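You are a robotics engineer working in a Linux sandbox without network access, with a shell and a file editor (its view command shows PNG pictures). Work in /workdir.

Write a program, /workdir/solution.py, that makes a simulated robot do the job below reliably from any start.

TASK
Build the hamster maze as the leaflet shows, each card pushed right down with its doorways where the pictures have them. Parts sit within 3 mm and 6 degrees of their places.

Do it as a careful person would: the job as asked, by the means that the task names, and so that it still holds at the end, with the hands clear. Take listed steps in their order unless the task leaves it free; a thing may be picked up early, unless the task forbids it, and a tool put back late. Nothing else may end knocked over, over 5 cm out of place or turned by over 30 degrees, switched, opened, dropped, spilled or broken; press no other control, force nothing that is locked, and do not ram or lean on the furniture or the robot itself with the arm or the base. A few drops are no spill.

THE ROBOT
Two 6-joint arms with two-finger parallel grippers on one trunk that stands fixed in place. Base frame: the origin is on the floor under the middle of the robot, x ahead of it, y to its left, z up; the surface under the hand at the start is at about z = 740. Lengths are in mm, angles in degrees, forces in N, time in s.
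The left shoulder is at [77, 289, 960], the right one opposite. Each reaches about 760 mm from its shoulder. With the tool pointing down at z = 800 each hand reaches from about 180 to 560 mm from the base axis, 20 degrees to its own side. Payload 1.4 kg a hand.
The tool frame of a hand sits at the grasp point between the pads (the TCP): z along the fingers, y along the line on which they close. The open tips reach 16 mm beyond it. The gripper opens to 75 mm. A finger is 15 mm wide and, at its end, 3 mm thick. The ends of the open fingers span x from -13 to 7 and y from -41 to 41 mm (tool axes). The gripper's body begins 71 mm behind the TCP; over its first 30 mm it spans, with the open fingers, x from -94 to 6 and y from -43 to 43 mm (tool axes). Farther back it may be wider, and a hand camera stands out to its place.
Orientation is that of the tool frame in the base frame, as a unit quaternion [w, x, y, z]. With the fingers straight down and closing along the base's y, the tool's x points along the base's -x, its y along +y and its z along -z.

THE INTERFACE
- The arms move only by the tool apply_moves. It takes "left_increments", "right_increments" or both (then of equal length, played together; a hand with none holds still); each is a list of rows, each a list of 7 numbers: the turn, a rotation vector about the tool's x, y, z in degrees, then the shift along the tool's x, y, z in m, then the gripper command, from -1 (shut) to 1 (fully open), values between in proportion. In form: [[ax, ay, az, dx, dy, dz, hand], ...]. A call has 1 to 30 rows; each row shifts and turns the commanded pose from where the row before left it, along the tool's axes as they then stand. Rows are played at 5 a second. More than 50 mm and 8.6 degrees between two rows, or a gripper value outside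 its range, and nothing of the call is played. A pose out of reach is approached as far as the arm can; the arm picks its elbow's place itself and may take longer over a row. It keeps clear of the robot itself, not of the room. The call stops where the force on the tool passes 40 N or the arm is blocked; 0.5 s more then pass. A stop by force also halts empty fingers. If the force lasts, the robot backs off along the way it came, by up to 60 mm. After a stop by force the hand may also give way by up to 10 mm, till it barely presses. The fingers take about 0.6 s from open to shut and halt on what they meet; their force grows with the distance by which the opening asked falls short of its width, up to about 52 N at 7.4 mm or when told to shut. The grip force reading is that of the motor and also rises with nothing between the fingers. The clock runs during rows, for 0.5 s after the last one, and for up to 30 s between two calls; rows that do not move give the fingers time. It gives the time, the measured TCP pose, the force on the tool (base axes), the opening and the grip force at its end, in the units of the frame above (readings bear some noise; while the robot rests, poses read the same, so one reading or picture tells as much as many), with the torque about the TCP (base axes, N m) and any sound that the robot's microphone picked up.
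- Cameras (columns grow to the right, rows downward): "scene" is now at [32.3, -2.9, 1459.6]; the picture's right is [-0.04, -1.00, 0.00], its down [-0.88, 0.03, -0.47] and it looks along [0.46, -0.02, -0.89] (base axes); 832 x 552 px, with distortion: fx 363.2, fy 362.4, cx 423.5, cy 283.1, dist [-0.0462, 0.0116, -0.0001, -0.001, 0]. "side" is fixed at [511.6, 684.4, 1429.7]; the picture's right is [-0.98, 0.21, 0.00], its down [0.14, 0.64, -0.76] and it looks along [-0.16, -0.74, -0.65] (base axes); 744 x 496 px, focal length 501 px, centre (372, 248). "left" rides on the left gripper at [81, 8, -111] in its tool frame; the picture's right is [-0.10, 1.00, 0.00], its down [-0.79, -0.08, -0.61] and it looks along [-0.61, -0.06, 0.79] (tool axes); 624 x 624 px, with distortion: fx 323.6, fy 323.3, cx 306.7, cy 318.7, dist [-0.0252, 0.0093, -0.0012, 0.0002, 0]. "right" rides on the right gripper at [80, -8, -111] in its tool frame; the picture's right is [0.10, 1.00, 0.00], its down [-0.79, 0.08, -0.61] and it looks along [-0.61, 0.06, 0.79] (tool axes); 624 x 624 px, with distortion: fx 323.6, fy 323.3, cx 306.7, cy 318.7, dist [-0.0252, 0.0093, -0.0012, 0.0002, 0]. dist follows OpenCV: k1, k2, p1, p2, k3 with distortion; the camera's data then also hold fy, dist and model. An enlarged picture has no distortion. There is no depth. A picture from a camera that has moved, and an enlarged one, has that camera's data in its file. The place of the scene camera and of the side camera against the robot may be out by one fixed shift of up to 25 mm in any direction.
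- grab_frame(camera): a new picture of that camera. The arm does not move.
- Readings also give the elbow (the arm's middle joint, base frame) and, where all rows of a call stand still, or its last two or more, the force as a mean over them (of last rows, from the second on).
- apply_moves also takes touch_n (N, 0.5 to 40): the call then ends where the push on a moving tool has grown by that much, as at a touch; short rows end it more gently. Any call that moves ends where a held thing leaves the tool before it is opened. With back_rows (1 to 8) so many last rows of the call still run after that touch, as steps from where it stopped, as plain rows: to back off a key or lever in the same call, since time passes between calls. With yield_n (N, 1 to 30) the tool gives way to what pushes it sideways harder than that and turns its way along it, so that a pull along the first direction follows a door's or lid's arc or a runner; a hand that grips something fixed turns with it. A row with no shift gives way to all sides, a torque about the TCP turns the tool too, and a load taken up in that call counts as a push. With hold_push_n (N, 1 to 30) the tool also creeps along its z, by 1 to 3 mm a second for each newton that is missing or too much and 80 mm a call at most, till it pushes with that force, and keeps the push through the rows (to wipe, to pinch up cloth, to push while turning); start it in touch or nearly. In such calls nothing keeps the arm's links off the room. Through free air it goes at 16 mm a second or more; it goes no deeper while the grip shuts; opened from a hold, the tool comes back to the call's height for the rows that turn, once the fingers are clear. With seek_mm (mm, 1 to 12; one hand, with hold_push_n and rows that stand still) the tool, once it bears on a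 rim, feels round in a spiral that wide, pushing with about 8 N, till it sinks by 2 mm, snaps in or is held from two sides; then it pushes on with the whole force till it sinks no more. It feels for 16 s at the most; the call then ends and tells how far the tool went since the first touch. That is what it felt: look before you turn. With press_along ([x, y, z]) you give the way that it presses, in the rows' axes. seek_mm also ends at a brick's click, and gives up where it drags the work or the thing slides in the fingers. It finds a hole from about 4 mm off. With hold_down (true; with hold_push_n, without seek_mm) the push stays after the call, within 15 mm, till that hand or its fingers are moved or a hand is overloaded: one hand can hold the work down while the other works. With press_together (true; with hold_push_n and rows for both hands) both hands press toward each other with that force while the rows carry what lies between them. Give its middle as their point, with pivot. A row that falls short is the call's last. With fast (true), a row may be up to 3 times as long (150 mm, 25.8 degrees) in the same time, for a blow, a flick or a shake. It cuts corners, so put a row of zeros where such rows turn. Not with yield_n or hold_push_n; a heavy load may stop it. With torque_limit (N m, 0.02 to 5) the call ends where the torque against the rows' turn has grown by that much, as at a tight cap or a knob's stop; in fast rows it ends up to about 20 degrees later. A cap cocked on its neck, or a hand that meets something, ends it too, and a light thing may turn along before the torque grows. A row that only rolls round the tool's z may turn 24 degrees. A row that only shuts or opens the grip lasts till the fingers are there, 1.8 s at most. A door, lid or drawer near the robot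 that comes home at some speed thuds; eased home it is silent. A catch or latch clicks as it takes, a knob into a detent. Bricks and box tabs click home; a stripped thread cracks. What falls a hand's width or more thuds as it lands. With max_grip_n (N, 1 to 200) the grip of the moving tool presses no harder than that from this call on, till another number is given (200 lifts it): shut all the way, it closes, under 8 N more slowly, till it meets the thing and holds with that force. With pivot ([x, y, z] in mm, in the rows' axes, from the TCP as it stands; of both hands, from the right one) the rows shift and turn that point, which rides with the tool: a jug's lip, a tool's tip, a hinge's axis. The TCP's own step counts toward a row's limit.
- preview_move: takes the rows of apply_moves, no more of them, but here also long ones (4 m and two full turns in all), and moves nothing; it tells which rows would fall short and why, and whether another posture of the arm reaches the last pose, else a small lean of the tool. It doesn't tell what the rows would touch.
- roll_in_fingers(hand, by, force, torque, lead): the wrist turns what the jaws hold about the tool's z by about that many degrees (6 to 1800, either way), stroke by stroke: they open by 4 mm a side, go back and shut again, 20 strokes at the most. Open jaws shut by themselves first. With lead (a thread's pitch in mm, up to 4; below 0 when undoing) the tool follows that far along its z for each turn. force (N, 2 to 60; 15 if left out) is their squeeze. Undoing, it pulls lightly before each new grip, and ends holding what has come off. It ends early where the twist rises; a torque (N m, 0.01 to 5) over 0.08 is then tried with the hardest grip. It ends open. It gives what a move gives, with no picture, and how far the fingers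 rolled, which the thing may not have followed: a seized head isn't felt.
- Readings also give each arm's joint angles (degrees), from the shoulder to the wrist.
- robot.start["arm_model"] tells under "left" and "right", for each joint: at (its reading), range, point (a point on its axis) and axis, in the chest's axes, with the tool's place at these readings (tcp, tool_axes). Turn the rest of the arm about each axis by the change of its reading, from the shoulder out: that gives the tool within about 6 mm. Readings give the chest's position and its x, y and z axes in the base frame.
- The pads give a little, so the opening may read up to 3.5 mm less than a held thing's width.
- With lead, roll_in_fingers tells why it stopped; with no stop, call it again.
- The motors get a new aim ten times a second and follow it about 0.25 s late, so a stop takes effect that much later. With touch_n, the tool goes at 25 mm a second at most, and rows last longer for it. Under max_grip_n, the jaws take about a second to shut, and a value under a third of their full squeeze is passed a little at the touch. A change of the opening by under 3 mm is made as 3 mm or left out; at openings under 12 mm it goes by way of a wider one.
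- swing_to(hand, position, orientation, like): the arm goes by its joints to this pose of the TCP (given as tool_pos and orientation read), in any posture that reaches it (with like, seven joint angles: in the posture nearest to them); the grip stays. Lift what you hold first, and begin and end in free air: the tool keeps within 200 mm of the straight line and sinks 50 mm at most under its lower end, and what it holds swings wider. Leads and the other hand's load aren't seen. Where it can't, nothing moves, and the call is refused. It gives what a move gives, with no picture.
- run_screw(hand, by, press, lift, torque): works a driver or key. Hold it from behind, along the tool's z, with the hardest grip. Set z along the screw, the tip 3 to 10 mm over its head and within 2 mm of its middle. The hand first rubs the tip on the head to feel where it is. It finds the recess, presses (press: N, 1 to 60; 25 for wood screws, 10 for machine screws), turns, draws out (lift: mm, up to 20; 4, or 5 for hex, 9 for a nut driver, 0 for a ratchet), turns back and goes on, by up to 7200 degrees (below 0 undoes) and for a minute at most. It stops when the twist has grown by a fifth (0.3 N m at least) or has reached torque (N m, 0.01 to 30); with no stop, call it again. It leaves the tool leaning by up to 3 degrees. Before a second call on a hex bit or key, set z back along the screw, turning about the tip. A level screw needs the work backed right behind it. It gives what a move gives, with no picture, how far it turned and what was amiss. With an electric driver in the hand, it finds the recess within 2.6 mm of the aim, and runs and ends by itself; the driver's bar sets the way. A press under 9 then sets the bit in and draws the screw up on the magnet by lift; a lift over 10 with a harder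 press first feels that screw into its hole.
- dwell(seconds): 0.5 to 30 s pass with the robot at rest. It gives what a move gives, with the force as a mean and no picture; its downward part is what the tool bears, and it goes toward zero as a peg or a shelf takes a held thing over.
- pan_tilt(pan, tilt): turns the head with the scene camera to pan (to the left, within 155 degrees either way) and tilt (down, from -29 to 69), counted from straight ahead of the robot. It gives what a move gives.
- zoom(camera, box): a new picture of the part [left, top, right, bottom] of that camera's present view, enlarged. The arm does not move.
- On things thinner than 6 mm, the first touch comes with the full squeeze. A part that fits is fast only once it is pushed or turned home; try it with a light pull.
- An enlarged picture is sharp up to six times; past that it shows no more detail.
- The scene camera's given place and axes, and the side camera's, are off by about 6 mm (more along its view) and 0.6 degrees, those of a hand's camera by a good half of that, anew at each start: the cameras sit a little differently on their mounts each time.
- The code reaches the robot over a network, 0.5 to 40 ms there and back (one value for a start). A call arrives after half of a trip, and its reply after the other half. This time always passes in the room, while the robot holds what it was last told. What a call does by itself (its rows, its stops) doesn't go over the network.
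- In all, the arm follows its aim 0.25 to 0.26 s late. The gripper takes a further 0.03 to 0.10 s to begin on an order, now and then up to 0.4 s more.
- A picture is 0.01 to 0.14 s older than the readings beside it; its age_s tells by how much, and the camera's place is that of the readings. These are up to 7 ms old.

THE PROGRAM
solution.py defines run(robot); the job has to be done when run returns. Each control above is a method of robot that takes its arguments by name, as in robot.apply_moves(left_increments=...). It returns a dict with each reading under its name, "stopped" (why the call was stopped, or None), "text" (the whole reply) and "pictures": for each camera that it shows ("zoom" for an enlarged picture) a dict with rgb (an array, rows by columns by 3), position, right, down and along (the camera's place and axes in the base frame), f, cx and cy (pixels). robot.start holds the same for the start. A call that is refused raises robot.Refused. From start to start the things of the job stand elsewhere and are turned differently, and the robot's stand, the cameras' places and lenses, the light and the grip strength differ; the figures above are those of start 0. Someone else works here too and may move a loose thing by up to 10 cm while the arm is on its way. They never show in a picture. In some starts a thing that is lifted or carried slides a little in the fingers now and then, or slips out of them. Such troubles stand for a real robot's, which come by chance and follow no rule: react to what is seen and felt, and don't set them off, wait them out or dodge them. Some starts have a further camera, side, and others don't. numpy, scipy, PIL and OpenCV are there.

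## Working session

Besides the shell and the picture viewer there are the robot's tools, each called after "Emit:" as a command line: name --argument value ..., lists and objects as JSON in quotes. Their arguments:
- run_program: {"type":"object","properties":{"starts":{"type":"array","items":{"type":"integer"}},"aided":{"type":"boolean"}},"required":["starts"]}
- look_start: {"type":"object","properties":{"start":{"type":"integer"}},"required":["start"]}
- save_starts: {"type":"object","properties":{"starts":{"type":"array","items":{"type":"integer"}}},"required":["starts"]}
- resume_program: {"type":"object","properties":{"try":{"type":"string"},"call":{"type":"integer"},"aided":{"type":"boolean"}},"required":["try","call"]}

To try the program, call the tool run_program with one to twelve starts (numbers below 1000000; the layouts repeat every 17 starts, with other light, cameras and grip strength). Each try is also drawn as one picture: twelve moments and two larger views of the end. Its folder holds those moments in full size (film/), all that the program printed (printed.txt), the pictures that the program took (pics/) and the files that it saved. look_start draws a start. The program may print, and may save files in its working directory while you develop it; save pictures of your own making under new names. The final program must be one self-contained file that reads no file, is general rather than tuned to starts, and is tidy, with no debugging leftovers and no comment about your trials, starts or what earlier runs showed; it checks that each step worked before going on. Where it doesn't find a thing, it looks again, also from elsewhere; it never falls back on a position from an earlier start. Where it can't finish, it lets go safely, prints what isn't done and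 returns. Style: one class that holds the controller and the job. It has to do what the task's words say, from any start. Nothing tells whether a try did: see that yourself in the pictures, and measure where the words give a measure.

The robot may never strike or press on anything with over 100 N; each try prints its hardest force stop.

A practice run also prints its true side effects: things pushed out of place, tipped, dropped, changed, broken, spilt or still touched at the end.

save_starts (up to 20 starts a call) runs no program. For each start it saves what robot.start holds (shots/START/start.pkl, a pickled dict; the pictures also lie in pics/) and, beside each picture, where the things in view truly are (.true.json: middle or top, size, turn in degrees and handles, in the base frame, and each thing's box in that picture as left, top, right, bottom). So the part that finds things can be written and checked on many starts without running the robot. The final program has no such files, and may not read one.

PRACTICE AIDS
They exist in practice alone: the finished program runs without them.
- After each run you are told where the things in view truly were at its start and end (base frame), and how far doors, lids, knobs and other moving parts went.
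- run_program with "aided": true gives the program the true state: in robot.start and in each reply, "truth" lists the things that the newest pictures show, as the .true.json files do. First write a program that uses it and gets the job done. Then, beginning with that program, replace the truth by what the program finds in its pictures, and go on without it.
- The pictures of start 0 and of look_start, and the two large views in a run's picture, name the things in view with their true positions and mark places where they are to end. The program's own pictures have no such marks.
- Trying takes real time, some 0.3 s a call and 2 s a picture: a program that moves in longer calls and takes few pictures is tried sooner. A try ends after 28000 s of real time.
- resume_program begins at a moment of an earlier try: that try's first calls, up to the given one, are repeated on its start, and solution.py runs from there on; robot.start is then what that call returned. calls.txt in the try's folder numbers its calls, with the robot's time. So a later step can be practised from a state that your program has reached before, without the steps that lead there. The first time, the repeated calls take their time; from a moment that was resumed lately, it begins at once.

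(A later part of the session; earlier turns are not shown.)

Emit:
run_program --starts '[200,201,202,203,204,205,206,207,208,209]' --aided false

```text
start 200: the program ran to its end; ended at 1132 s after 751 calls; force stops 0; side effects: none; picture: runs/042_start200/film.png
truly, at the start (base frame, mm): striped hurdle middle [275.0, 299.0, 766.0], turned -56.0 degrees; striped hurdle middle [369.0, 470.0, 749.0], turned -35.0 degrees; purple treat cup middle [406.0, 421.0, 768.0], turned -103.0 degrees; blue maze card middle [438.0, 250.0, 785.0], turned 0.0 degrees; yellow maze card middle [438.0, 312.0, 785.0], turned 0.0 degrees; pink maze card middle [458.0, -172.0, 785.0], turned 0.0 degrees; white maze card middle [458.0, -224.0, 785.0], turned 0.0 degrees; orange maze card middle [458.0, -120.0, 785.0], turned 0.0 degrees; green start gate middle [498.0, -285.0, 795.0], turned -90.0 degrees; red goal gate middle [423.0, -285.0, 795.0], turned -90.0 degrees; black maze flag middle [523.0, 387.0, 814.0], turned -90.0 degrees; maze base middle [423.0, 60.0, 788.0], turned -90.0 degrees; hamster maze kit board middle [423.0, 60.0, 758.0], turned -90.0 degrees
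truly, at the end (base frame, mm): striped hurdle middle [423.0, 154.0, 772.0], turned -90.0 degrees; striped hurdle middle [423.0, -32.0, 772.0], turned -89.0 degrees; purple treat cup middle [486.0, -32.0, 774.0], turned -119.0 degrees; blue maze card middle [392.0, 60.0, 791.0], turned -90.0 degrees; yellow maze card middle [454.0, 60.0, 791.0], turned -90.0 degrees; pink maze card middle [423.0, 122.0, 791.0], turned 0.0 degrees; white maze card middle [423.0, 60.0, 791.0], turned 0.0 degrees; orange maze card middle [423.0, -1.0, 791.0], turned 0.0 degrees; green start gate middle [325.0, 154.0, 801.0], turned -90.0 degrees; red goal gate middle [522.0, -33.0, 801.0], turned -90.0 degrees; black maze flag middle [528.0, 11.0, 820.0], turned -89.0 degrees
The maze is built.
real 1386 cpu 174 {'apply_moves': 567, 'dwell': 278, 'grab_frame': 96, 'pan_tilt': 20, 'zoom': 28, 'swing_to': 65}

start 201: the program ran to its end; ended at 1406 s after 947 calls; force stops 0; side effects: none; picture: runs/042_start201/film.png
truly, at the start (base frame, mm): striped hurdle middle [358.0, 427.0, 766.0], turned -61.0 degrees; striped hurdle middle [289.0, 284.0, 766.0], turned -112.0 degrees; purple treat cup middle [482.0, 519.0, 751.0], turned -179.0 degrees; blue maze card middle [438.0, 300.0, 785.0], turned 0.0 degrees; yellow maze card middle [438.0, 362.0, 785.0], turned 0.0 degrees; pink maze card middle [458.0, -122.0, 785.0], turned 0.0 degrees; white maze card middle [458.0, -174.0, 785.0], turned 0.0 degrees; orange maze card middle [458.0, -70.0, 785.0], turned 0.0 degrees; green start gate middle [498.0, -235.0, 795.0], turned -90.0 degrees; red goal gate middle [423.0, -235.0, 795.0], turned -90.0 degrees; black maze flag middle [523.0, 437.0, 814.0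], turned -90.0 degrees; maze base middle [423.0, 110.0, 788.0], turned -90.0 degrees; hamster maze kit board middle [423.0, 110.0, 758.0], turned -90.0 degrees
truly, at the end (base frame, mm): striped hurdle middle [424.0, 18.0, 772.0], turned -90.0 degrees; striped hurdle middle [423.0, 203.0, 772.0], turned -90.0 degrees; purple treat cup middle [487.0, 17.0, 774.0], turned -114.0 degrees; blue maze card middle [392.0, 110.0, 791.0], turned -90.0 degrees; yellow maze card middle [454.0, 110.0, 791.0], turned -90.0 degrees; pink maze card middle [423.0, 172.0, 791.0], turned 0.0 degrees; white maze card middle [424.0, 110.0, 791.0], turned 0.0 degrees; orange maze card middle [424.0, 49.0, 791.0], turned 0.0 degrees; green start gate middle [325.0, 203.0, 801.0], turned -90.0 degrees; red goal gate middle [522.0, 18.0, 801.0], turned -90.0 degrees; black maze flag middle [528.0, 61.0, 820.0], turned -91.0 degrees; mini soy flask middle [801.0, 315.0, 1435.0], turned -90.0 degrees
Trying anew, as the purple cup is not where it was
Trying anew, as the left arm is blocked
Trying anew, as the left arm is blocked
The maze is built.
real 1570 cpu 179 {'apply_moves': 674, 'dwell': 316, 'grab_frame': 107, 'pan_tilt': 14, 'zoom': 37, 'swing_to': 69}

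start 202: the program ran to its end; ended at 1576 s after 1060 calls; force stops 0; side effects: none; picture: runs/042_start202/film.png
truly, at the start (base frame, mm): striped hurdle middle [491.0, 527.0, 766.0], turned -106.0 degrees; striped hurdle middle [345.0, 540.0, 766.0], turned -5.0 degrees; purple treat cup middle [346.0, 470.0, 768.0], turned -33.0 degrees; blue maze card middle [438.0, 350.0, 785.0], turned 0.0 degrees; yellow maze card middle [438.0, 412.0, 785.0], turned 0.0 degrees; pink maze card middle [458.0, -72.0, 785.0], turned 0.0 degrees; white maze card middle [458.0, -124.0, 785.0], turned 0.0 degrees; orange maze card middle [458.0, -20.0, 785.0], turned 0.0 degrees; green start gate middle [498.0, -185.0, 795.0], turned -90.0 degrees; red goal gate middle [423.0, -185.0, 795.0], turned -90.0 degrees; black maze flag middle [523.0, 487.0, 814.0], turned -90.0 degrees
truly, at the end (base frame, mm): striped hurdle middle [423.0, 254.0, 772.0], turned -90.0 degrees; striped hurdle middle [423.0, 67.0, 772.0], turned -90.0 degrees; purple treat cup middle [486.0, 67.0, 774.0], turned -46.0 degrees; blue maze card middle [392.0, 161.0, 791.0], turned -90.0 degrees; yellow maze card middle [454.0, 161.0, 791.0], turned -90.0 degrees; pink maze card middle [423.0, 222.0, 791.0], turned 0.0 degrees; white maze card middle [423.0, 160.0, 791.0], turned 0.0 degrees; orange maze card middle [423.0, 99.0, 791.0], turned 0.0 degrees; green start gate middle [324.0, 254.0, 801.0], turned -90.0 degrees; red goal gate middle [522.0, 67.0, 801.0], turned -90.0 degrees; black maze flag middle [528.0, 111.0, 820.0], turned -91.0 degrees; mini soy flask middle [801.0, 365.0, 1435.0], turned -90.0 degrees; maze base middle [423.0, 160.0, 788.0], turned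 -90.0 degrees
Trying anew, as the fingers have missed the left hurdle
Trying anew, as no hand can bring the left hurdle to its place
Trying anew, as the fingers have missed the left hurdle
The maze is built.
real 1736 cpu 244 {'apply_moves': 710, 'dwell': 335, 'grab_frame': 117, 'pan_tilt': 16, 'zoom': 44, 'swing_to': 79}

start 203: the program ran to its end; ended at 1070 s after 776 calls; force stops 0; side effects: none; picture: runs/042_start203/film.png
truly, at the start (base frame, mm): striped hurdle middle [413.0, 516.0, 766.0], turned 137.0 degrees; striped hurdle middle [471.0, 317.0, 766.0], turned -171.0 degrees; purple treat cup middle [270.0, 570.0, 751.0], turned -45.0 degrees; blue maze card middle [438.0, 350.0, 785.0], turned 0.0 degrees; yellow maze card middle [438.0, 412.0, 785.0], turned 0.0 degrees; pink maze card middle [458.0, -72.0, 785.0], turned 0.0 degrees; white maze card middle [458.0, -124.0, 785.0], turned 0.0 degrees; orange maze card middle [458.0, -20.0, 785.0], turned 0.0 degrees; green start gate middle [498.0, -185.0, 795.0], turned -90.0 degrees; red goal gate middle [423.0, -185.0, 795.0], turned -90.0 degrees; black maze flag middle [523.0, 487.0, 814.0], turned -90.0 degrees
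truly, at the end (base frame, mm): striped hurdle middle [423.0, 68.0, 772.0], turned 91.0 degrees; striped hurdle middle [423.0, 253.0, 772.0], turned 90.0 degrees; purple treat cup middle [484.0, 68.0, 774.0], turned -47.0 degrees; blue maze card middle [392.0, 160.0, 791.0], turned -90.0 degrees; yellow maze card middle [454.0, 160.0, 791.0], turned -90.0 degrees; pink maze card middle [423.0, 222.0, 791.0], turned 0.0 degrees; white maze card middle [423.0, 160.0, 791.0], turned 0.0 degrees; orange maze card middle [423.0, 98.0, 791.0], turned 0.0 degrees; green start gate middle [325.0, 253.0, 801.0], turned -90.0 degrees; red goal gate middle [521.0, 67.0, 801.0], turned -90.0 degrees; black maze flag middle [528.0, 110.0, 820.0], turned -91.0 degrees
The maze is built.
real 1208 cpu 115 {'apply_moves': 499, 'dwell': 264, 'grab_frame': 88, 'pan_tilt': 12, 'zoom': 23, 'swing_to': 60}

start 204: the program ran to its end; ended at 1448 s after 882 calls; force stops 0; side effects: none; picture: runs/042_start204/film.png
truly, at the start (base frame, mm): striped hurdle middle [537.0, 96.0, 746.0], turned 92.0 degrees; striped hurdle middle [277.0, 370.0, 749.0], turned 44.0 degrees; purple treat cup middle [517.0, 13.0, 768.0], turned -5.0 degrees; blue maze card middle [388.0, 150.0, 785.0], turned 0.0 degrees; yellow maze card middle [388.0, 212.0, 785.0], turned 0.0 degrees; pink maze card middle [408.0, -272.0, 785.0], turned 0.0 degrees; white maze card middle [408.0, -324.0, 785.0], turned 0.0 degrees; orange maze card middle [408.0, -220.0, 785.0], turned 0.0 degrees; green start gate middle [448.0, -385.0, 795.0], turned -90.0 degrees; red goal gate middle [373.0, -385.0, 795.0], turned -90.0 degrees; black maze flag middle [473.0, 287.0, 814.0], turned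 -90.0 degrees; maze base middle [373.0, -40.0, 788.0], turned -90.0 degrees; hamster maze kit board middle [373.0, -40.0, 758.0], turned -90.0 degrees; hamster maze leaflet middle [672.0, 28.0, 873.0], turned -86.0 degrees
truly, at the end (base frame, mm): striped hurdle middle [373.0, 54.0, 772.0], turned -90.0 degrees; striped hurdle middle [373.0, -132.0, 772.0], turned 91.0 degrees; purple treat cup middle [435.0, -134.0, 774.0], turned -152.0 degrees; blue maze card middle [342.0, -40.0, 791.0], turned -90.0 degrees; yellow maze card middle [404.0, -40.0, 791.0], turned -90.0 degrees; pink maze card middle [373.0, 22.0, 791.0], turned 0.0 degrees; white maze card middle [373.0, -40.0, 791.0], turned 0.0 degrees; orange maze card middle [374.0, -102.0, 791.0], turned 0.0 degrees; green start gate middle [274.0, 53.0, 801.0], turned -90.0 degrees; red goal gate middle [472.0, -133.0, 801.0], turned -90.0 degrees; black maze flag middle [478.0, -90.0, 820.0], turned -89.0 degrees
The maze is built.
real 1788 cpu 312 {'apply_moves': 702, 'dwell': 288, 'grab_frame': 107, 'pan_tilt': 14, 'zoom': 46, 'swing_to': 60}

start 205: the program ran to its end; ended at 1192 s after 826 calls; force stops 0; side effects: none; picture: runs/042_start205/film.png
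truly, at the start (base frame, mm): striped hurdle middle [361.0, 447.0, 766.0], turned -127.0 degrees; striped hurdle middle [499.0, 442.0, 766.0], turned 37.0 degrees; purple treat cup middle [424.0, 406.0, 768.0], turned 125.0 degrees; blue maze card middle [388.0, 250.0, 785.0], turned 0.0 degrees; yellow maze card middle [388.0, 312.0, 785.0], turned 0.0 degrees; pink maze card middle [408.0, -172.0, 785.0], turned 0.0 degrees; white maze card middle [408.0, -224.0, 785.0], turned 0.0 degrees; orange maze card middle [408.0, -120.0, 785.0], turned 0.0 degrees; green start gate middle [448.0, -285.0, 795.0], turned -90.0 degrees; red goal gate middle [373.0, -285.0, 795.0], turned -90.0 degrees; black maze flag middle [473.0, 386.0, 814.0], turned -90.0 degrees
truly, at the end (base frame, mm): striped hurdle middle [373.0, -33.0, 772.0], turned 91.0 degrees; striped hurdle middle [373.0, 153.0, 772.0], turned -90.0 degrees; purple treat cup middle [434.0, -32.0, 774.0], turned 104.0 degrees; blue maze card middle [342.0, 60.0, 791.0], turned -90.0 degrees; yellow maze card middle [404.0, 60.0, 791.0], turned -90.0 degrees; pink maze card middle [373.0, 122.0, 791.0], turned 0.0 degrees; white maze card middle [373.0, 60.0, 791.0], turned 0.0 degrees; orange maze card middle [373.0, -2.0, 791.0], turned 0.0 degrees; green start gate middle [275.0, 153.0, 801.0], turned -90.0 degrees; red goal gate middle [472.0, -33.0, 801.0], turned -90.0 degrees; black maze flag middle [478.0, 11.0, 820.0], turned -93.0 degrees
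The maze is built.
real 1433 cpu 160 {'apply_moves': 571, 'dwell': 302, 'grab_frame': 92, 'pan_tilt': 26, 'zoom': 35, 'swing_to': 68}

start 206: the program ran to its end; ended at 1291 s after 840 calls; force stops 0; side effects: none; picture: runs/042_start206/film.png
truly, at the start (base frame, mm): striped hurdle middle [315.0, 241.0, 762.0], turned 17.0 degrees; striped hurdle middle [541.0, 393.0, 766.0], turned -129.0 degrees; purple treat cup middle [481.0, 395.0, 768.0], turned 69.0 degrees; blue maze card middle [488.0, 200.0, 785.0], turned 0.0 degrees; yellow maze card middle [488.0, 262.0, 785.0], turned 0.0 degrees; pink maze card middle [508.0, -222.0, 785.0], turned 0.0 degrees; white maze card middle [508.0, -274.0, 785.0], turned 0.0 degrees; orange maze card middle [508.0, -170.0, 785.0], turned 0.0 degrees; green start gate middle [548.0, -335.0, 795.0], turned -90.0 degrees; red goal gate middle [473.0, -335.0, 795.0], turned -90.0 degrees; black maze flag middle [573.0, 337.0, 814.0], turned -90.0 degrees
truly, at the end (base frame, mm): striped hurdle middle [473.0, -83.0, 772.0], turned -91.0 degrees; striped hurdle middle [472.0, 104.0, 772.0], turned 90.0 degrees; purple treat cup middle [536.0, -83.0, 774.0], turned 48.0 degrees; blue maze card middle [442.0, 10.0, 791.0], turned -90.0 degrees; yellow maze card middle [504.0, 10.0, 791.0], turned -90.0 degrees; pink maze card middle [473.0, 72.0, 791.0], turned 0.0 degrees; white maze card middle [473.0, 10.0, 791.0], turned 0.0 degrees; orange maze card middle [473.0, -52.0, 791.0], turned 0.0 degrees; green start gate middle [374.0, 103.0, 801.0], turned -90.0 degrees; red goal gate middle [571.0, -83.0, 801.0], turned -90.0 degrees; black maze flag middle [578.0, -39.0, 820.0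], turned -91.0 degrees
The maze is built.
real 1506 cpu 208 {'apply_moves': 618, 'dwell': 270, 'grab_frame': 98, 'pan_tilt': 12, 'zoom': 40, 'swing_to': 48}

start 207: the program ran to its end; ended at 1227 s after 807 calls; force stops 0; side effects: none; picture: runs/042_start207/film.png
truly, at the start (base frame, mm): striped hurdle middle [283.0, 306.0, 766.0], turned -61.0 degrees; striped hurdle middle [413.0, 229.0, 766.0], turned -27.0 degrees; purple treat cup middle [374.0, 418.0, 751.0], turned 50.0 degrees; blue maze card middle [438.0, 200.0, 785.0], turned 0.0 degrees; yellow maze card middle [438.0, 262.0, 785.0], turned 0.0 degrees; pink maze card middle [458.0, -222.0, 785.0], turned 0.0 degrees; white maze card middle [458.0, -274.0, 785.0], turned 0.0 degrees; orange maze card middle [458.0, -170.0, 785.0], turned 0.0 degrees; green start gate middle [498.0, -335.0, 795.0], turned -90.0 degrees; red goal gate middle [423.0, -335.0, 795.0], turned -90.0 degrees; black maze flag middle [523.0, 337.0, 814.0], turned -90.0 degrees; maze base middle [423.0, 10.0, 788.0], turned -90.0 degrees; hamster maze kit board middle [423.0, 10.0, 758.0], turned -90.0 degrees
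truly, at the end (base frame, mm): striped hurdle middle [423.0, 104.0, 772.0], turned 90.0 degrees; striped hurdle middle [423.0, -82.0, 772.0], turned -89.0 degrees; purple treat cup middle [484.0, -84.0, 774.0], turned -174.0 degrees; blue maze card middle [393.0, 10.0, 791.0], turned -90.0 degrees; yellow maze card middle [455.0, 10.0, 791.0], turned -90.0 degrees; pink maze card middle [424.0, 72.0, 791.0], turned 0.0 degrees; white maze card middle [424.0, 10.0, 791.0], turned 0.0 degrees; orange maze card middle [424.0, -52.0, 791.0], turned 0.0 degrees; green start gate middle [325.0, 103.0, 801.0], turned -90.0 degrees; red goal gate middle [522.0, -83.0, 801.0], turned -90.0 degrees; black maze flag middle [529.0, -40.0, 820.0], turned -87.0 degrees
The maze is built.
real 1437 cpu 178 {'apply_moves': 582, 'dwell': 281, 'grab_frame': 97, 'pan_tilt': 11, 'zoom': 33, 'swing_to': 55}

start 208: the program ran to its end; ended at 1128 s after 756 calls; force stops 0; side effects: none; picture: runs/042_start208/film.png
truly, at the start (base frame, mm): striped hurdle middle [275.0, 342.0, 766.0], turned 81.0 degrees; striped hurdle middle [416.0, 337.0, 766.0], turned -152.0 degrees; purple treat cup middle [372.0, 273.0, 768.0], turned 89.0 degrees; blue maze card middle [388.0, 150.0, 785.0], turned 0.0 degrees; yellow maze card middle [388.0, 212.0, 785.0], turned 0.0 degrees; pink maze card middle [408.0, -272.0, 785.0], turned 0.0 degrees; white maze card middle [408.0, -324.0, 785.0], turned 0.0 degrees; orange maze card middle [408.0, -220.0, 785.0], turned 0.0 degrees; green start gate middle [448.0, -385.0, 795.0], turned -90.0 degrees; red goal gate middle [373.0, -385.0, 795.0], turned -90.0 degrees; black maze flag middle [473.0, 286.0, 814.0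], turned -90.0 degrees; maze base middle [373.0, -40.0, 788.0], turned -90.0 degrees; hamster maze kit board middle [373.0, -40.0, 758.0], turned -90.0 degrees; hamster maze leaflet middle [655.0, 40.0, 873.0], turned -93.0 degrees
truly, at the end (base frame, mm): striped hurdle middle [373.0, -133.0, 772.0], turned -89.0 degrees; striped hurdle middle [373.0, 54.0, 772.0], turned 90.0 degrees; purple treat cup middle [436.0, -134.0, 774.0], turned 104.0 degrees; blue maze card middle [342.0, -40.0, 791.0], turned -90.0 degrees; yellow maze card middle [404.0, -40.0, 791.0], turned -90.0 degrees; pink maze card middle [373.0, 22.0, 791.0], turned 0.0 degrees; white maze card middle [373.0, -40.0, 791.0], turned 0.0 degrees; orange maze card middle [374.0, -102.0, 791.0], turned 0.0 degrees; green start gate middle [274.0, 53.0, 801.0], turned -90.0 degrees; red goal gate middle [472.0, -133.0, 801.0], turned -90.0 degrees; black maze flag middle [479.0, -89.0, 820.0], turned -88.0 degrees; mini soy flask middle [751.0, 165.0, 1435.0], turned -90.0 degrees
The maze is built.
real 1266 cpu 130 {'apply_moves': 535, 'dwell': 263, 'grab_frame': 91, 'pan_tilt': 15, 'zoom': 29, 'swing_to': 53}

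start 209: the program ran to its end; ended at 1397 s after 884 calls; force stops 0; side effects: none; picture: runs/042_start209/film.png
truly, at the start (base frame, mm): striped hurdle middle [635.0, 414.0, 746.0], turned 89.0 degrees; striped hurdle middle [426.0, 378.0, 766.0], turned -172.0 degrees; purple treat cup middle [561.0, 470.0, 751.0], turned -175.0 degrees; blue maze card middle [488.0, 250.0, 785.0], turned 0.0 degrees; yellow maze card middle [488.0, 312.0, 785.0], turned 0.0 degrees; pink maze card middle [508.0, -172.0, 785.0], turned 0.0 degrees; white maze card middle [508.0, -224.0, 785.0], turned 0.0 degrees; orange maze card middle [508.0, -120.0, 785.0], turned 0.0 degrees; green start gate middle [548.0, -285.0, 795.0], turned -90.0 degrees; red goal gate middle [473.0, -285.0, 795.0], turned -90.0 degrees; black maze flag middle [573.0, 387.0, 814.0], turned -90.0 degrees
truly, at the end (base frame, mm): striped hurdle middle [472.0, 153.0, 772.0], turned -90.0 degrees; striped hurdle middle [473.0, -34.0, 772.0], turned 90.0 degrees; purple treat cup middle [535.0, -33.0, 774.0], turned -155.0 degrees; blue maze card middle [442.0, 60.0, 791.0], turned -90.0 degrees; yellow maze card middle [504.0, 60.0, 791.0], turned -90.0 degrees; pink maze card middle [473.0, 122.0, 791.0], turned 0.0 degrees; white maze card middle [473.0, 60.0, 791.0], turned 0.0 degrees; orange maze card middle [472.0, -2.0, 791.0], turned 0.0 degrees; green start gate middle [375.0, 153.0, 801.0], turned -90.0 degrees; red goal gate middle [572.0, -33.0, 801.0], turned -90.0 degrees; black maze flag middle [578.0, 11.0, 820.0], turned -90.0 degrees
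The maze is built.
real 1680 cpu 252 {'apply_moves': 673, 'dwell': 282, 'grab_frame': 114, 'pan_tilt': 19, 'zoom': 47, 'swing_to': 51}
```

```bash
cd /workdir; ls runs | tail -12; for s in 200 201 202 203 204 205 206 207 208 209; do echo "== $s"; ./Q $s | grep -E 'C@|!!|SLID|set|high| p[0-9-]|False' | cut -c1-200; done
```

```text
041_start73
041_start75
042_start200
042_start201
042_start202
042_start203
042_start204
042_start205
042_start206
042_start207
042_start208
042_start209
== 200
== 201
   !!  32 SETBACK the purple cup is not where it was
41 purple cup left 9.8 IN False 1.17
   !!  139 SHORT left None ['left hand out of reach, approached as far as the arm can: row 19 (row 19: the arm would meet the other arm; short by 11.0 mm an
   !!  142 SHORT left None ['left hand out of reach, approached as far as the arm can: row 1 (row 1: the arm would meet the other arm; short by 10.0 mm and 
   !!  147 SHORT left None ['left hand out of reach, approached as far as the arm can: row 17 (row 17: the arm would meet the other arm; short by 9.0 mm and
   !!  149 SETBACK the left arm is blocked
   !!  150 SHORT right None ['right hand out of reach, approached as far as the arm can: row 4 (row 4: the arm would meet the other arm; short by 5.0 mm and
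   !!  158 SHORT left None ['left hand out of reach, approached as far as the arm can: row 20 (row 20: the arm would meet the other arm; short by 12.0 mm an
   !!  161 SHORT left None ['left hand out of reach, approached as far as the arm can: row 1 (row 1: the arm would meet the other arm; short by 6.0 mm and 2
   !!  166 SHORT left None ['left hand out of reach, approached as far as the arm can: row 18 (row 18: the arm would meet the other arm; short by 6.0 mm and
   !!  168 SETBACK the left arm is blocked
   !!  169 SHORT right None ['right hand out of reach, approached as far as the arm can: row 2 (row 2: the arm would meet the other arm; short by 4.0 mm and
 set
283 left hurdle left 2.4 SLID@314 IN True 0.19
347 purple cup left 9.7 SLID@384 IN True 0.44
881 flag left 13.6 SLID@909 IN True 
== 202
   !!  186 SETBACK the fingers have missed the left hurdle
199 left hurdle left 5.3 SLID@256 C@256 IN False 5.15
   !!  284 SETBACK no hand can bring the left hurdle to its place
   !!  311 SETBACK the fingers have missed the left hurdle
329 left hurdle left 31.6 set
370 left hurdle left 16.8 set
966 flag left 4.8 C@1026 IN True 
== 203
545 green gate right 11.3 C@588 IN True 
== 204
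91 right hurdle left 9.6 set
206 left hurdle left 30.2 set
258 left hurdle left 16.2 set
== 205
445 white card right 2.1 SLID@468 IN True 
718 flag left 4.6 SLID@762 SLID@788 C@788 IN True 
== 206
103 right hurdle left 14.8 set set set
225 left hurdle left 12.1 set
== 207
27 purple cup left 11.4 set
   !!  71 SHORT left None ["left hand out of reach, approached as far as the arm can: row 1 (row 1: the arm can't take that pose from this posture; short by
144 right hurdle left 13.9 SLID@175 IN True 0.44
== 208
26 purple cup left 10.1 SLID@57 IN True 0.43
== 209
99 right hurdle left 4.6 set
145 right hurdle left 4.5 SLID@174 IN True 0.5
231 left hurdle left 30.2 set
272 left hurdle left 16.0 set
424 yellow card left 2.6 SLID@477 IN(high) True 
486 pink card right 8.9 SLID@513 IN True 
```

View /workdir/runs/042_start201/film.png

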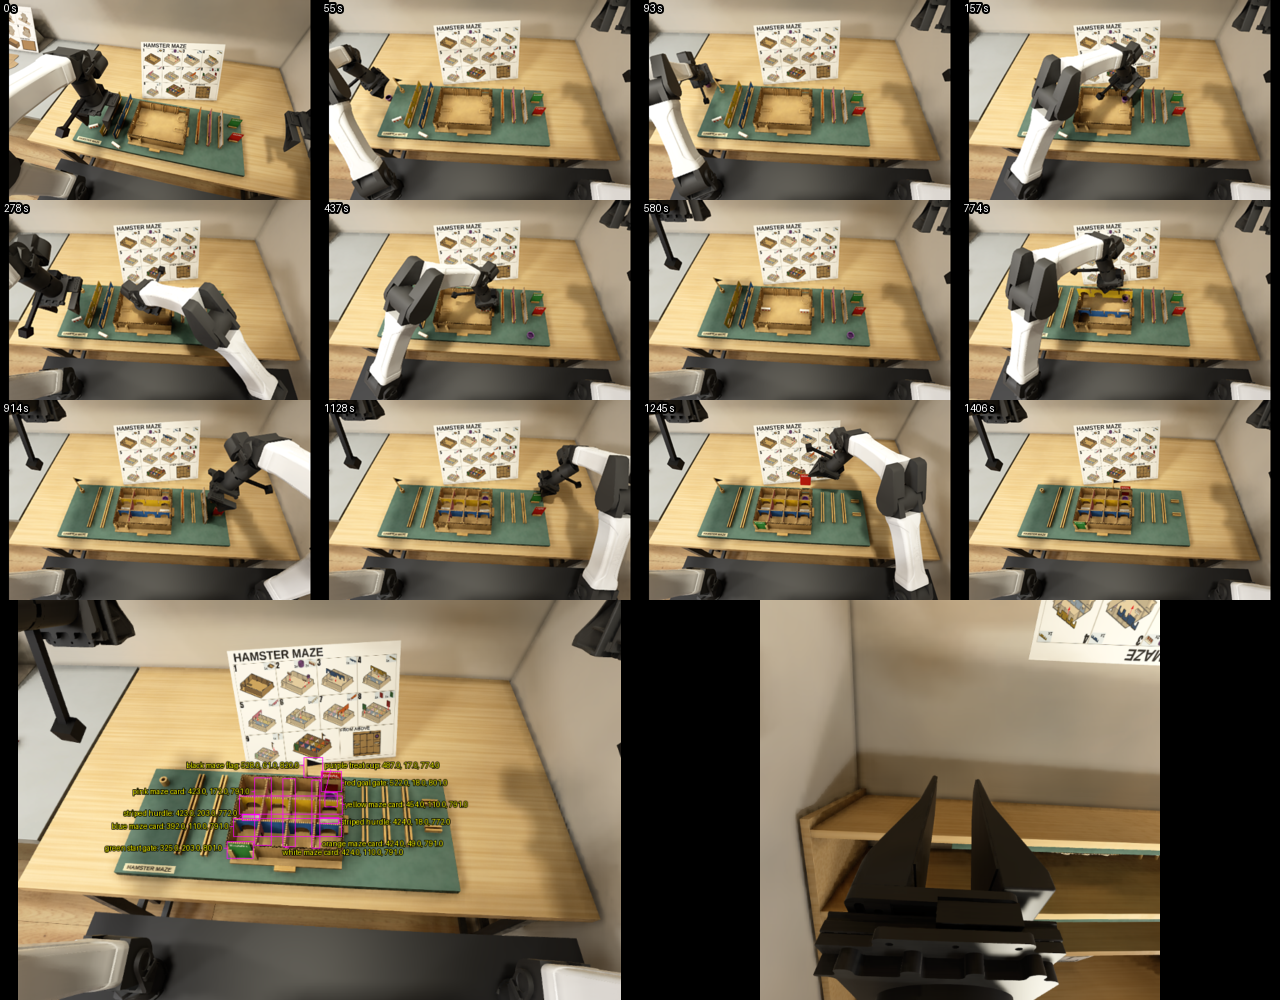

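```bash
cd /workdir; ./L 201 | awk '($1>=21 && $1<=225) || $1=="STOPPED"' | grep -v -E ' (down) ' | cut -c1-250
```

```text
 21 sighting purple cup [58 406 9] 1.04 [59.5 409.54 -6.]
 21 sighting right hurdle [-64 320 9] 1.19 [-64.82 317.23 9.]
 21 sighting left hurdle [-132 174 9] 0.98 [-134.27 173.74 9.]
 21 route 1 0.0 60
 26 look left 0.84 629 [6.64 -3.89 4.04 -0.3 -0.38 -0.32] [0.24 0.16 0.19 0.03]
 27 examine purple cup [59.5 409.54 -6.] 0.79 81 0.83 [58.08 409.21 -6.] [0. 0. 1.] [(0.94, 0), (0.58, 180), (0.58, 88), (0.55, 88)]
 27 study [0.94 0.58 0.58 0.55]
 27 PICK purple cup left 10.9 width 30.5 span 30.5 gape 22 [0.32 -0.56 -0.77] [53.29 417.43 10.9]
 28 route 1 0.0 23
 31 look left 0.83 704 [-0.95 2.04 1.38 0.37 0.11 0.45] [0.2 0.2 0.15 0.05]
 32 follow 0.15 14 0.0 [-1.82 -1.15 -0.34]
 32 SETBACK the purple cup is not where it was
 34 route 1 0.0 26
 38 look left 0.88 632 [-0.05 0.16 -0.05 0.02 0.05 0.14] [0.21 0.14 0.18 0.03]
 39 examine purple cup [58.08 409.21 -6.] 0.6 41 0.0 [52.12 413.53 -0.6] [-0. -0.84 0.54] [(0.37, 57), (0.3, 123), (0.11, 88), (0.09, 92)]
 40 examine purple cup [108. 461. 9.] 0.25 21 0.78 [140.42 450.4 -1.86] [-0.24 0.97 -0.03] [(0.39, 92), (0.34, 88), (0.32, 43), (0.31, 88)]
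 41 examine purple cup [134. 459. 9.] 0.84 62 0.85 [149.7 448.93 -6.] [0. 0. 1.] [(0.96, 0), (0.63, 180), (0.58, 88), (0.57, 88)]
 41 study [0.96 0.63 0.58 0.57]
 41 PICK purple cup left 9.8 width 30.5 span 30.5 gape 22 [0.56 0.31 -0.77] [141.36 444.34 6.9]
 42 route 3 0.0 47
 45 look left 0.98 44 [-2.62 -0.91 -1.43 0.53 -0.06 0.35] [2.84 0.33 1.95 0.21]
 46 follow 0.57 54 0.64 [-5.21 2.65 0.15]
 51 look left 1.0 49 [-2.74 -0.65 -1.27 0.21 -0.21 0.5] [4.51 0.26 2.47 0.15]
 52 follow 0.72 71 0.75 [6.47 -1.87 0.34]
 57 look left 1.0 37 [-1.68 -0.32 -1.15 0.2 -0.03 0.27] [4.89 0.16 1.72 0.11]
 58 follow 0.53 53 0.43 [-5.1 0.24 -2.37]
 60 at grasp [-0.42 -0.28 0.08 0.04 -0.2 -0.02]
 61 width 30.0
 62 look left 0.98 55 [-1.73 -0.22 -1.09 0.17 0. 0.16] [4.93 0.15 1.72 0.1]
 63 gripped 0.72 62 [0.84 0.14 0.25 0.71 -2.12 -0.26] [0.48 0.26 0.17 0.55 0.39 3.71] [-0.36 0.1 0.2 -0.48 2.2 0.06]
 63 gripped 0.72 62 [0.83 0.14 0.25 0.73 -2.12 -0.25] [0.48 0.26 0.17 0.55 0.39 3.72] [-0.36 0.13 0.21 -0.36 2.21 0.18]
 63 gripped 0.71 61 [0.83 0.15 0.25 0.82 -2.11 -0.25] [0.49 0.26 0.17 0.55 0.4 3.73] [-0.37 0.16 0.21 -0.19 2.24 0.25]
 66 look left 1.0 34 [-1.4 -1.02 0.73 0.5 0.03 0.28] [0.94 0.27 0.7 0.18]
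 66 held 0.8 70 [-0. 0.06 -0.24 -0.08 0. -0.01] slid 0.8 70 [-0.1 -0.44 0.78] 0.76 
 66 PLACE 5.7 [62. -93. 6.] [0. 0. 1.] True
 66 route 4 0.0 59
 70 look left 0.84 675 [2.1 -3.64 2.45 0.37 0.12 0.36] [0.09 0.06 0.05 0.04]
 70 route 1 0.0 43
 73 look right 0.82 657 [0.65 1.21 1.8 -0.01 0.86 0.12] [0.24 0.22 0.18 0.03]
 74 side view right 0.89 271 [0.47 0.6 -0.2 -0.02 0.07 0.04] [0.14 0.44 0.33]
 74 closely 0.43 60 [0.37 0.01 -0.02 0. 0.18 0.] slid 0.49 65 [3.35 -1.08 0.59] 12.39 
 74 held 0.55 47 [-0. -0.09 0.15 0.02 0. 0.03] slid 0.53 45 [-0.01 -0.65 2.37] 2.55 
 81 look left 0.82 580 [0.26 0.75 -0.44 0.05 -0.04 0.] [0.04 0.04 0.05 0.04]
 81 held 0.62 53 [-0. -0.04 -0.02 -0.02 0. 0.01] slid 0.53 46 [-0. -0.73 2.57] 2.37 
 81 hover [-1.04 -0.23 2.55 -1.04 -0.23 2.55] 8.87
 89 IN purple cup True
 94 route 1 0.0 43
 96 route 1 0.0 38
 100 look left 0.89 857 [1.15 0.21 0.38 0.07 0.09 -0.04] [0.09 0.06 0.07 0.03]
 101 examine purple cup [62. -93. 17.] 0.64 64 0.76 [60.94 -91.48 19.1] [0.13 -0.18 0.98] [(0.67, 13), (0.67, 173), (0.61, 88), (0.59, 0)]
 101 study [0.67 0.67 0.61 0.59]
 101 route 1 0.0 46
 105 look left 0.84 1250 [0.41 0.12 0.12 0.43 -0.29 0.02] [0.08 0.05 0.08 0.01]
 106 examine purple cup [60.94 -91.48 19.1] 0.85 86 1.0 [61.19 -91.34 18.12] [0.06 -0.12 0.99] [(0.95, 8), (0.76, 172), (0.57, 88), (0.56, 88)]
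 106 study [1.82 1.46 0.94 0.88]
 106 placed False 1.17 [-1.47 2.94 1.21]
 106 PICK purple cup right 12.0 width 30.5 span 30.5 gape 5 [0.5 -0.23 -0.83] [52.67 -87.6 34.83]
 107 route 1 0.0 70
 110 route 1 0.0 81
 114 look right 0.84 1265 [-0.49 1.1 1.66 -0.3 0.15 -0.03] [0.07 0.07 0.07 0.01]
 115 follow 0.82 83 0.98 [-0.41 0.24 0.]
 118 look right 0.83 1042 [0.24 0.28 -0.21 0.08 0.13 0.14] [0.05 0.06 0.07 0.02]
 119 follow 0.73 76 0.99 [-0.1 0.15 0.]
 124 look right 0.85 823 [-0.01 0.15 0.04 0.07 0.07 0.07] [0.04 0.04 0.07 0.02]
 125 follow 0.83 86 0.98 [0.27 -0.24 0.]
 129 at grasp [-0.59 -0.52 -0.05 -0.07 -0.22 0.]
 130 width 30.3
 131 look right 0.85 796 [-0.22 0.15 0.15 0.02 0.05 -0.02] [0.04 0.04 0.07 0.02]
 132 gripped 0.84 83 [0.42 -0.53 0.11 -0.62 0.04 0.07] [0.09 0.09 0.29 0.58 0.68 3.95] [-0.5 -0.08 -0.24 0.41 -0.27 0.38]
 132 gripped 0.84 83 [0.42 -0.52 0.11 -0.64 0.07 0.07] [0.09 0.09 0.29 0.58 0.68 3.95] [-0.5 -0.09 -0.24 0.38 -0.27 0.41]
 132 gripped 0.84 83 [0.42 -0.52 0.11 -0.67 0.09 0.08] [0.09 0.09 0.29 0.58 0.68 3.95] [-0.5 -0.1 -0.24 0.35 -0.26 0.44]
 135 look right 0.85 979 [-0.39 0.63 0.47 -0.15 -0.06 -0.12] [0.05 0.06 0.06 0.02]
 135 held 0.78 78 [0. -0.01 0.13 0.01 0. -0.] slid 0.76 76 [0.09 0.14 -0.41] 0.3 
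 135 PLACE 3.5 [62. -93. 6.] [0. 0. 1.] True
 135 route 1 0.0 6
 138 look right 0.87 1302 [-0.8 -0.12 0.03 -0.1 -0.08 -0.05] [0.07 0.07 0.07 0.01]
 138 route 1 0.0 43
 139 SHORT left None ['left hand out of reach, approached as far as the arm can: row 19 (row 19: the arm would meet the other arm; short by 11.0 mm and 4.0 degrees)']
 141 route 1 0.0 9
 142 SHORT left None ['left hand out of reach, approached as far as the arm can: row 1 (row 1: the arm would meet the other arm; short by 10.0 mm and 3.0 degrees)']
 144 route 1 0.0 41
 146 route 1 0.0 48
 147 SHORT left None ['left hand out of reach, approached as far as the arm can: row 17 (row 17: the arm would meet the other arm; short by 9.0 mm and 3.0 degrees)']
 149 SETBACK the left arm is blocked
 150 SHORT right None ['right hand out of reach, approached as far as the arm can: row 4 (row 4: the arm would meet the other arm; short by 5.0 mm and 0.0 degrees)']
 152 PLACE 13.9 [62. -93. 6.] [0. 0. 1.] True
 152 route 1 0.0 31
 154 route 1 0.0 2
 157 look right 0.86 1296 [0.31 -0.47 -0.1 0.03 -0.04 0.03] [0.08 0.07 0.08 0.01]
 157 route 1 0.0 44
 158 SHORT left None ['left hand out of reach, approached as far as the arm can: row 20 (row 20: the arm would meet the other arm; short by 12.0 mm and 4.0 degrees)']
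 160 route 1 0.0 9
 161 SHORT left None ['left hand out of reach, approached as far as the arm can: row 1 (row 1: the arm would meet the other arm; short by 6.0 mm and 2.0 degrees)']
 163 route 1 0.0 42
 165 route 1 0.0 48
 166 SHORT left None ['left hand out of reach, approached as far as the arm can: row 18 (row 18: the arm would meet the other arm; short by 6.0 mm and 2.0 degrees)']
 168 SETBACK the left arm is blocked
 169 SHORT right None ['right hand out of reach, approached as far as the arm can: row 2 (row 2: the arm would meet the other arm; short by 4.0 mm and 0.0 degrees)']
 171 PLACE 17.3 [-110. -300. 0.] [-0. 0. 1.] False
 171 route 1 0.0 33
 173 route 12 0.0 126
 178 look right 0.78 717 [1.21 -1.42 0.49 -0.5 -0.23 -0.3] [0.12 0.09 0.14 0.03]
 178 held 0.75 76 [0.02 -0.08 -2.04 0.03 0. -0.03] slid 0.86 85 [0.49 -1.54 -1.13] 0.9 
 181 look right 0.81 460 [0.04 0.18 -0.27 0.05 -0.12 0.08] [0.11 0.08 0.12 0.04]
 181 held 0.79 81 [0.01 -0.05 -0.22 0.01 -0. -0.02] slid 0.87 86 [0.33 0.04 -1.34] 0.95 
 188 route 1 0.0 54
 190 route 1 0.0 44
 194 look left 0.85 1108 [0.22 -0.09 -0.38 0.12 0.12 0.02] [0.07 0.07 0.1 0.02]
 195 examine right hurdle [-64.82 317.23 9.] 0.84 135 0.95 [-65.15 317.12 9.] [-0. -0. 1.] [(1.06, 0), (1.03, 180), (0.47, 90), (0.33, 119)]
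 195 study [1.06 1.03 0.47 0.33]
 195 route 1 0.0 49
 199 look left 0.91 573 [0.17 -0.38 -0.51 0.24 -0.33 0.08] [0.14 0.07 0.14 0.03]
 200 examine right hurdle [-65.15 317.12 9.] 0.89 96 1.0 [-65. 317.09 9.] [-0. -0. 1.] [(1.1, 0), (0.86, 180), (0.56, 90), (0.55, 39)]
 200 study [2.15 1.87 1.03 0.8]
 200 PICK right hurdle left 3.9 width 12 span 12 gape 22 [0.16 -0.3 -0.94] [-70.87 327.77 23.44]
 201 route 1 0.0 59
 205 look left 0.91 754 [-0.18 -0.57 -0.27 0.44 0.24 0.01] [0.12 0.06 0.18 0.03]
 206 follow 0.96 163 1.0 [0.04 -0.12 -0.01]
 211 look left 0.88 602 [-0.03 0.14 -0.47 0.27 0.3 0.04] [0.1 0.05 0.17 0.03]
 212 follow 0.87 141 1.0 [0.37 0.14 0.03]
 215 look left 0.82 408 [-0.01 -0.12 -0.91 0.27 0.37 0.08] [0.09 0.06 0.18 0.03]
 216 follow 0.91 147 0.99 [0.48 0.12 -0.09]
 218 at grasp [-0.44 0.13 0.42 -0.05 0.25 0.04]
 219 width 11.1
 220 look left 0.86 603 [-0.34 -0.42 -0.16 0.24 0.16 -0.09] [0.08 0.05 0.16 0.02]
 221 gripped 0.88 77 [-0.02 -0.19 0.03 0.09 -0.46 0.45] [0.24 0.46 0.32 0.46 0.52 0.24] [0.11 0.31 -0.03 0.57 0.14 0.27]
 221 gripped 0.88 77 [-0.02 -0.19 0.03 0.05 -0.37 0.51] [0.24 0.46 0.32 0.46 0.52 0.24] [0.11 0.31 -0.03 0.58 0.14 0.27]
 221 gripped 0.87 79 [-0.04 -0.14 0.05 -0. -0.26 0.57] [0.23 0.44 0.32 0.46 0.51 0.24] [0.08 0.3 0. 0.56 0.13 0.28]
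 224 look left 0.88 918 [-0.05 0.05 0.12 0.09 0.01 -0.04] [0.1 0.05 0.16 0.02]
 224 held 0.87 78 [-0. 0.04 -0.13 -0.09 0. 0.19] slid 0.86 77 [0.01 -0.14 0.28] 0.35 
 224 PLACE 1.7 [0. -93. 6.] [0. 0. 1.] True
 224 route 6 0.0 72
```

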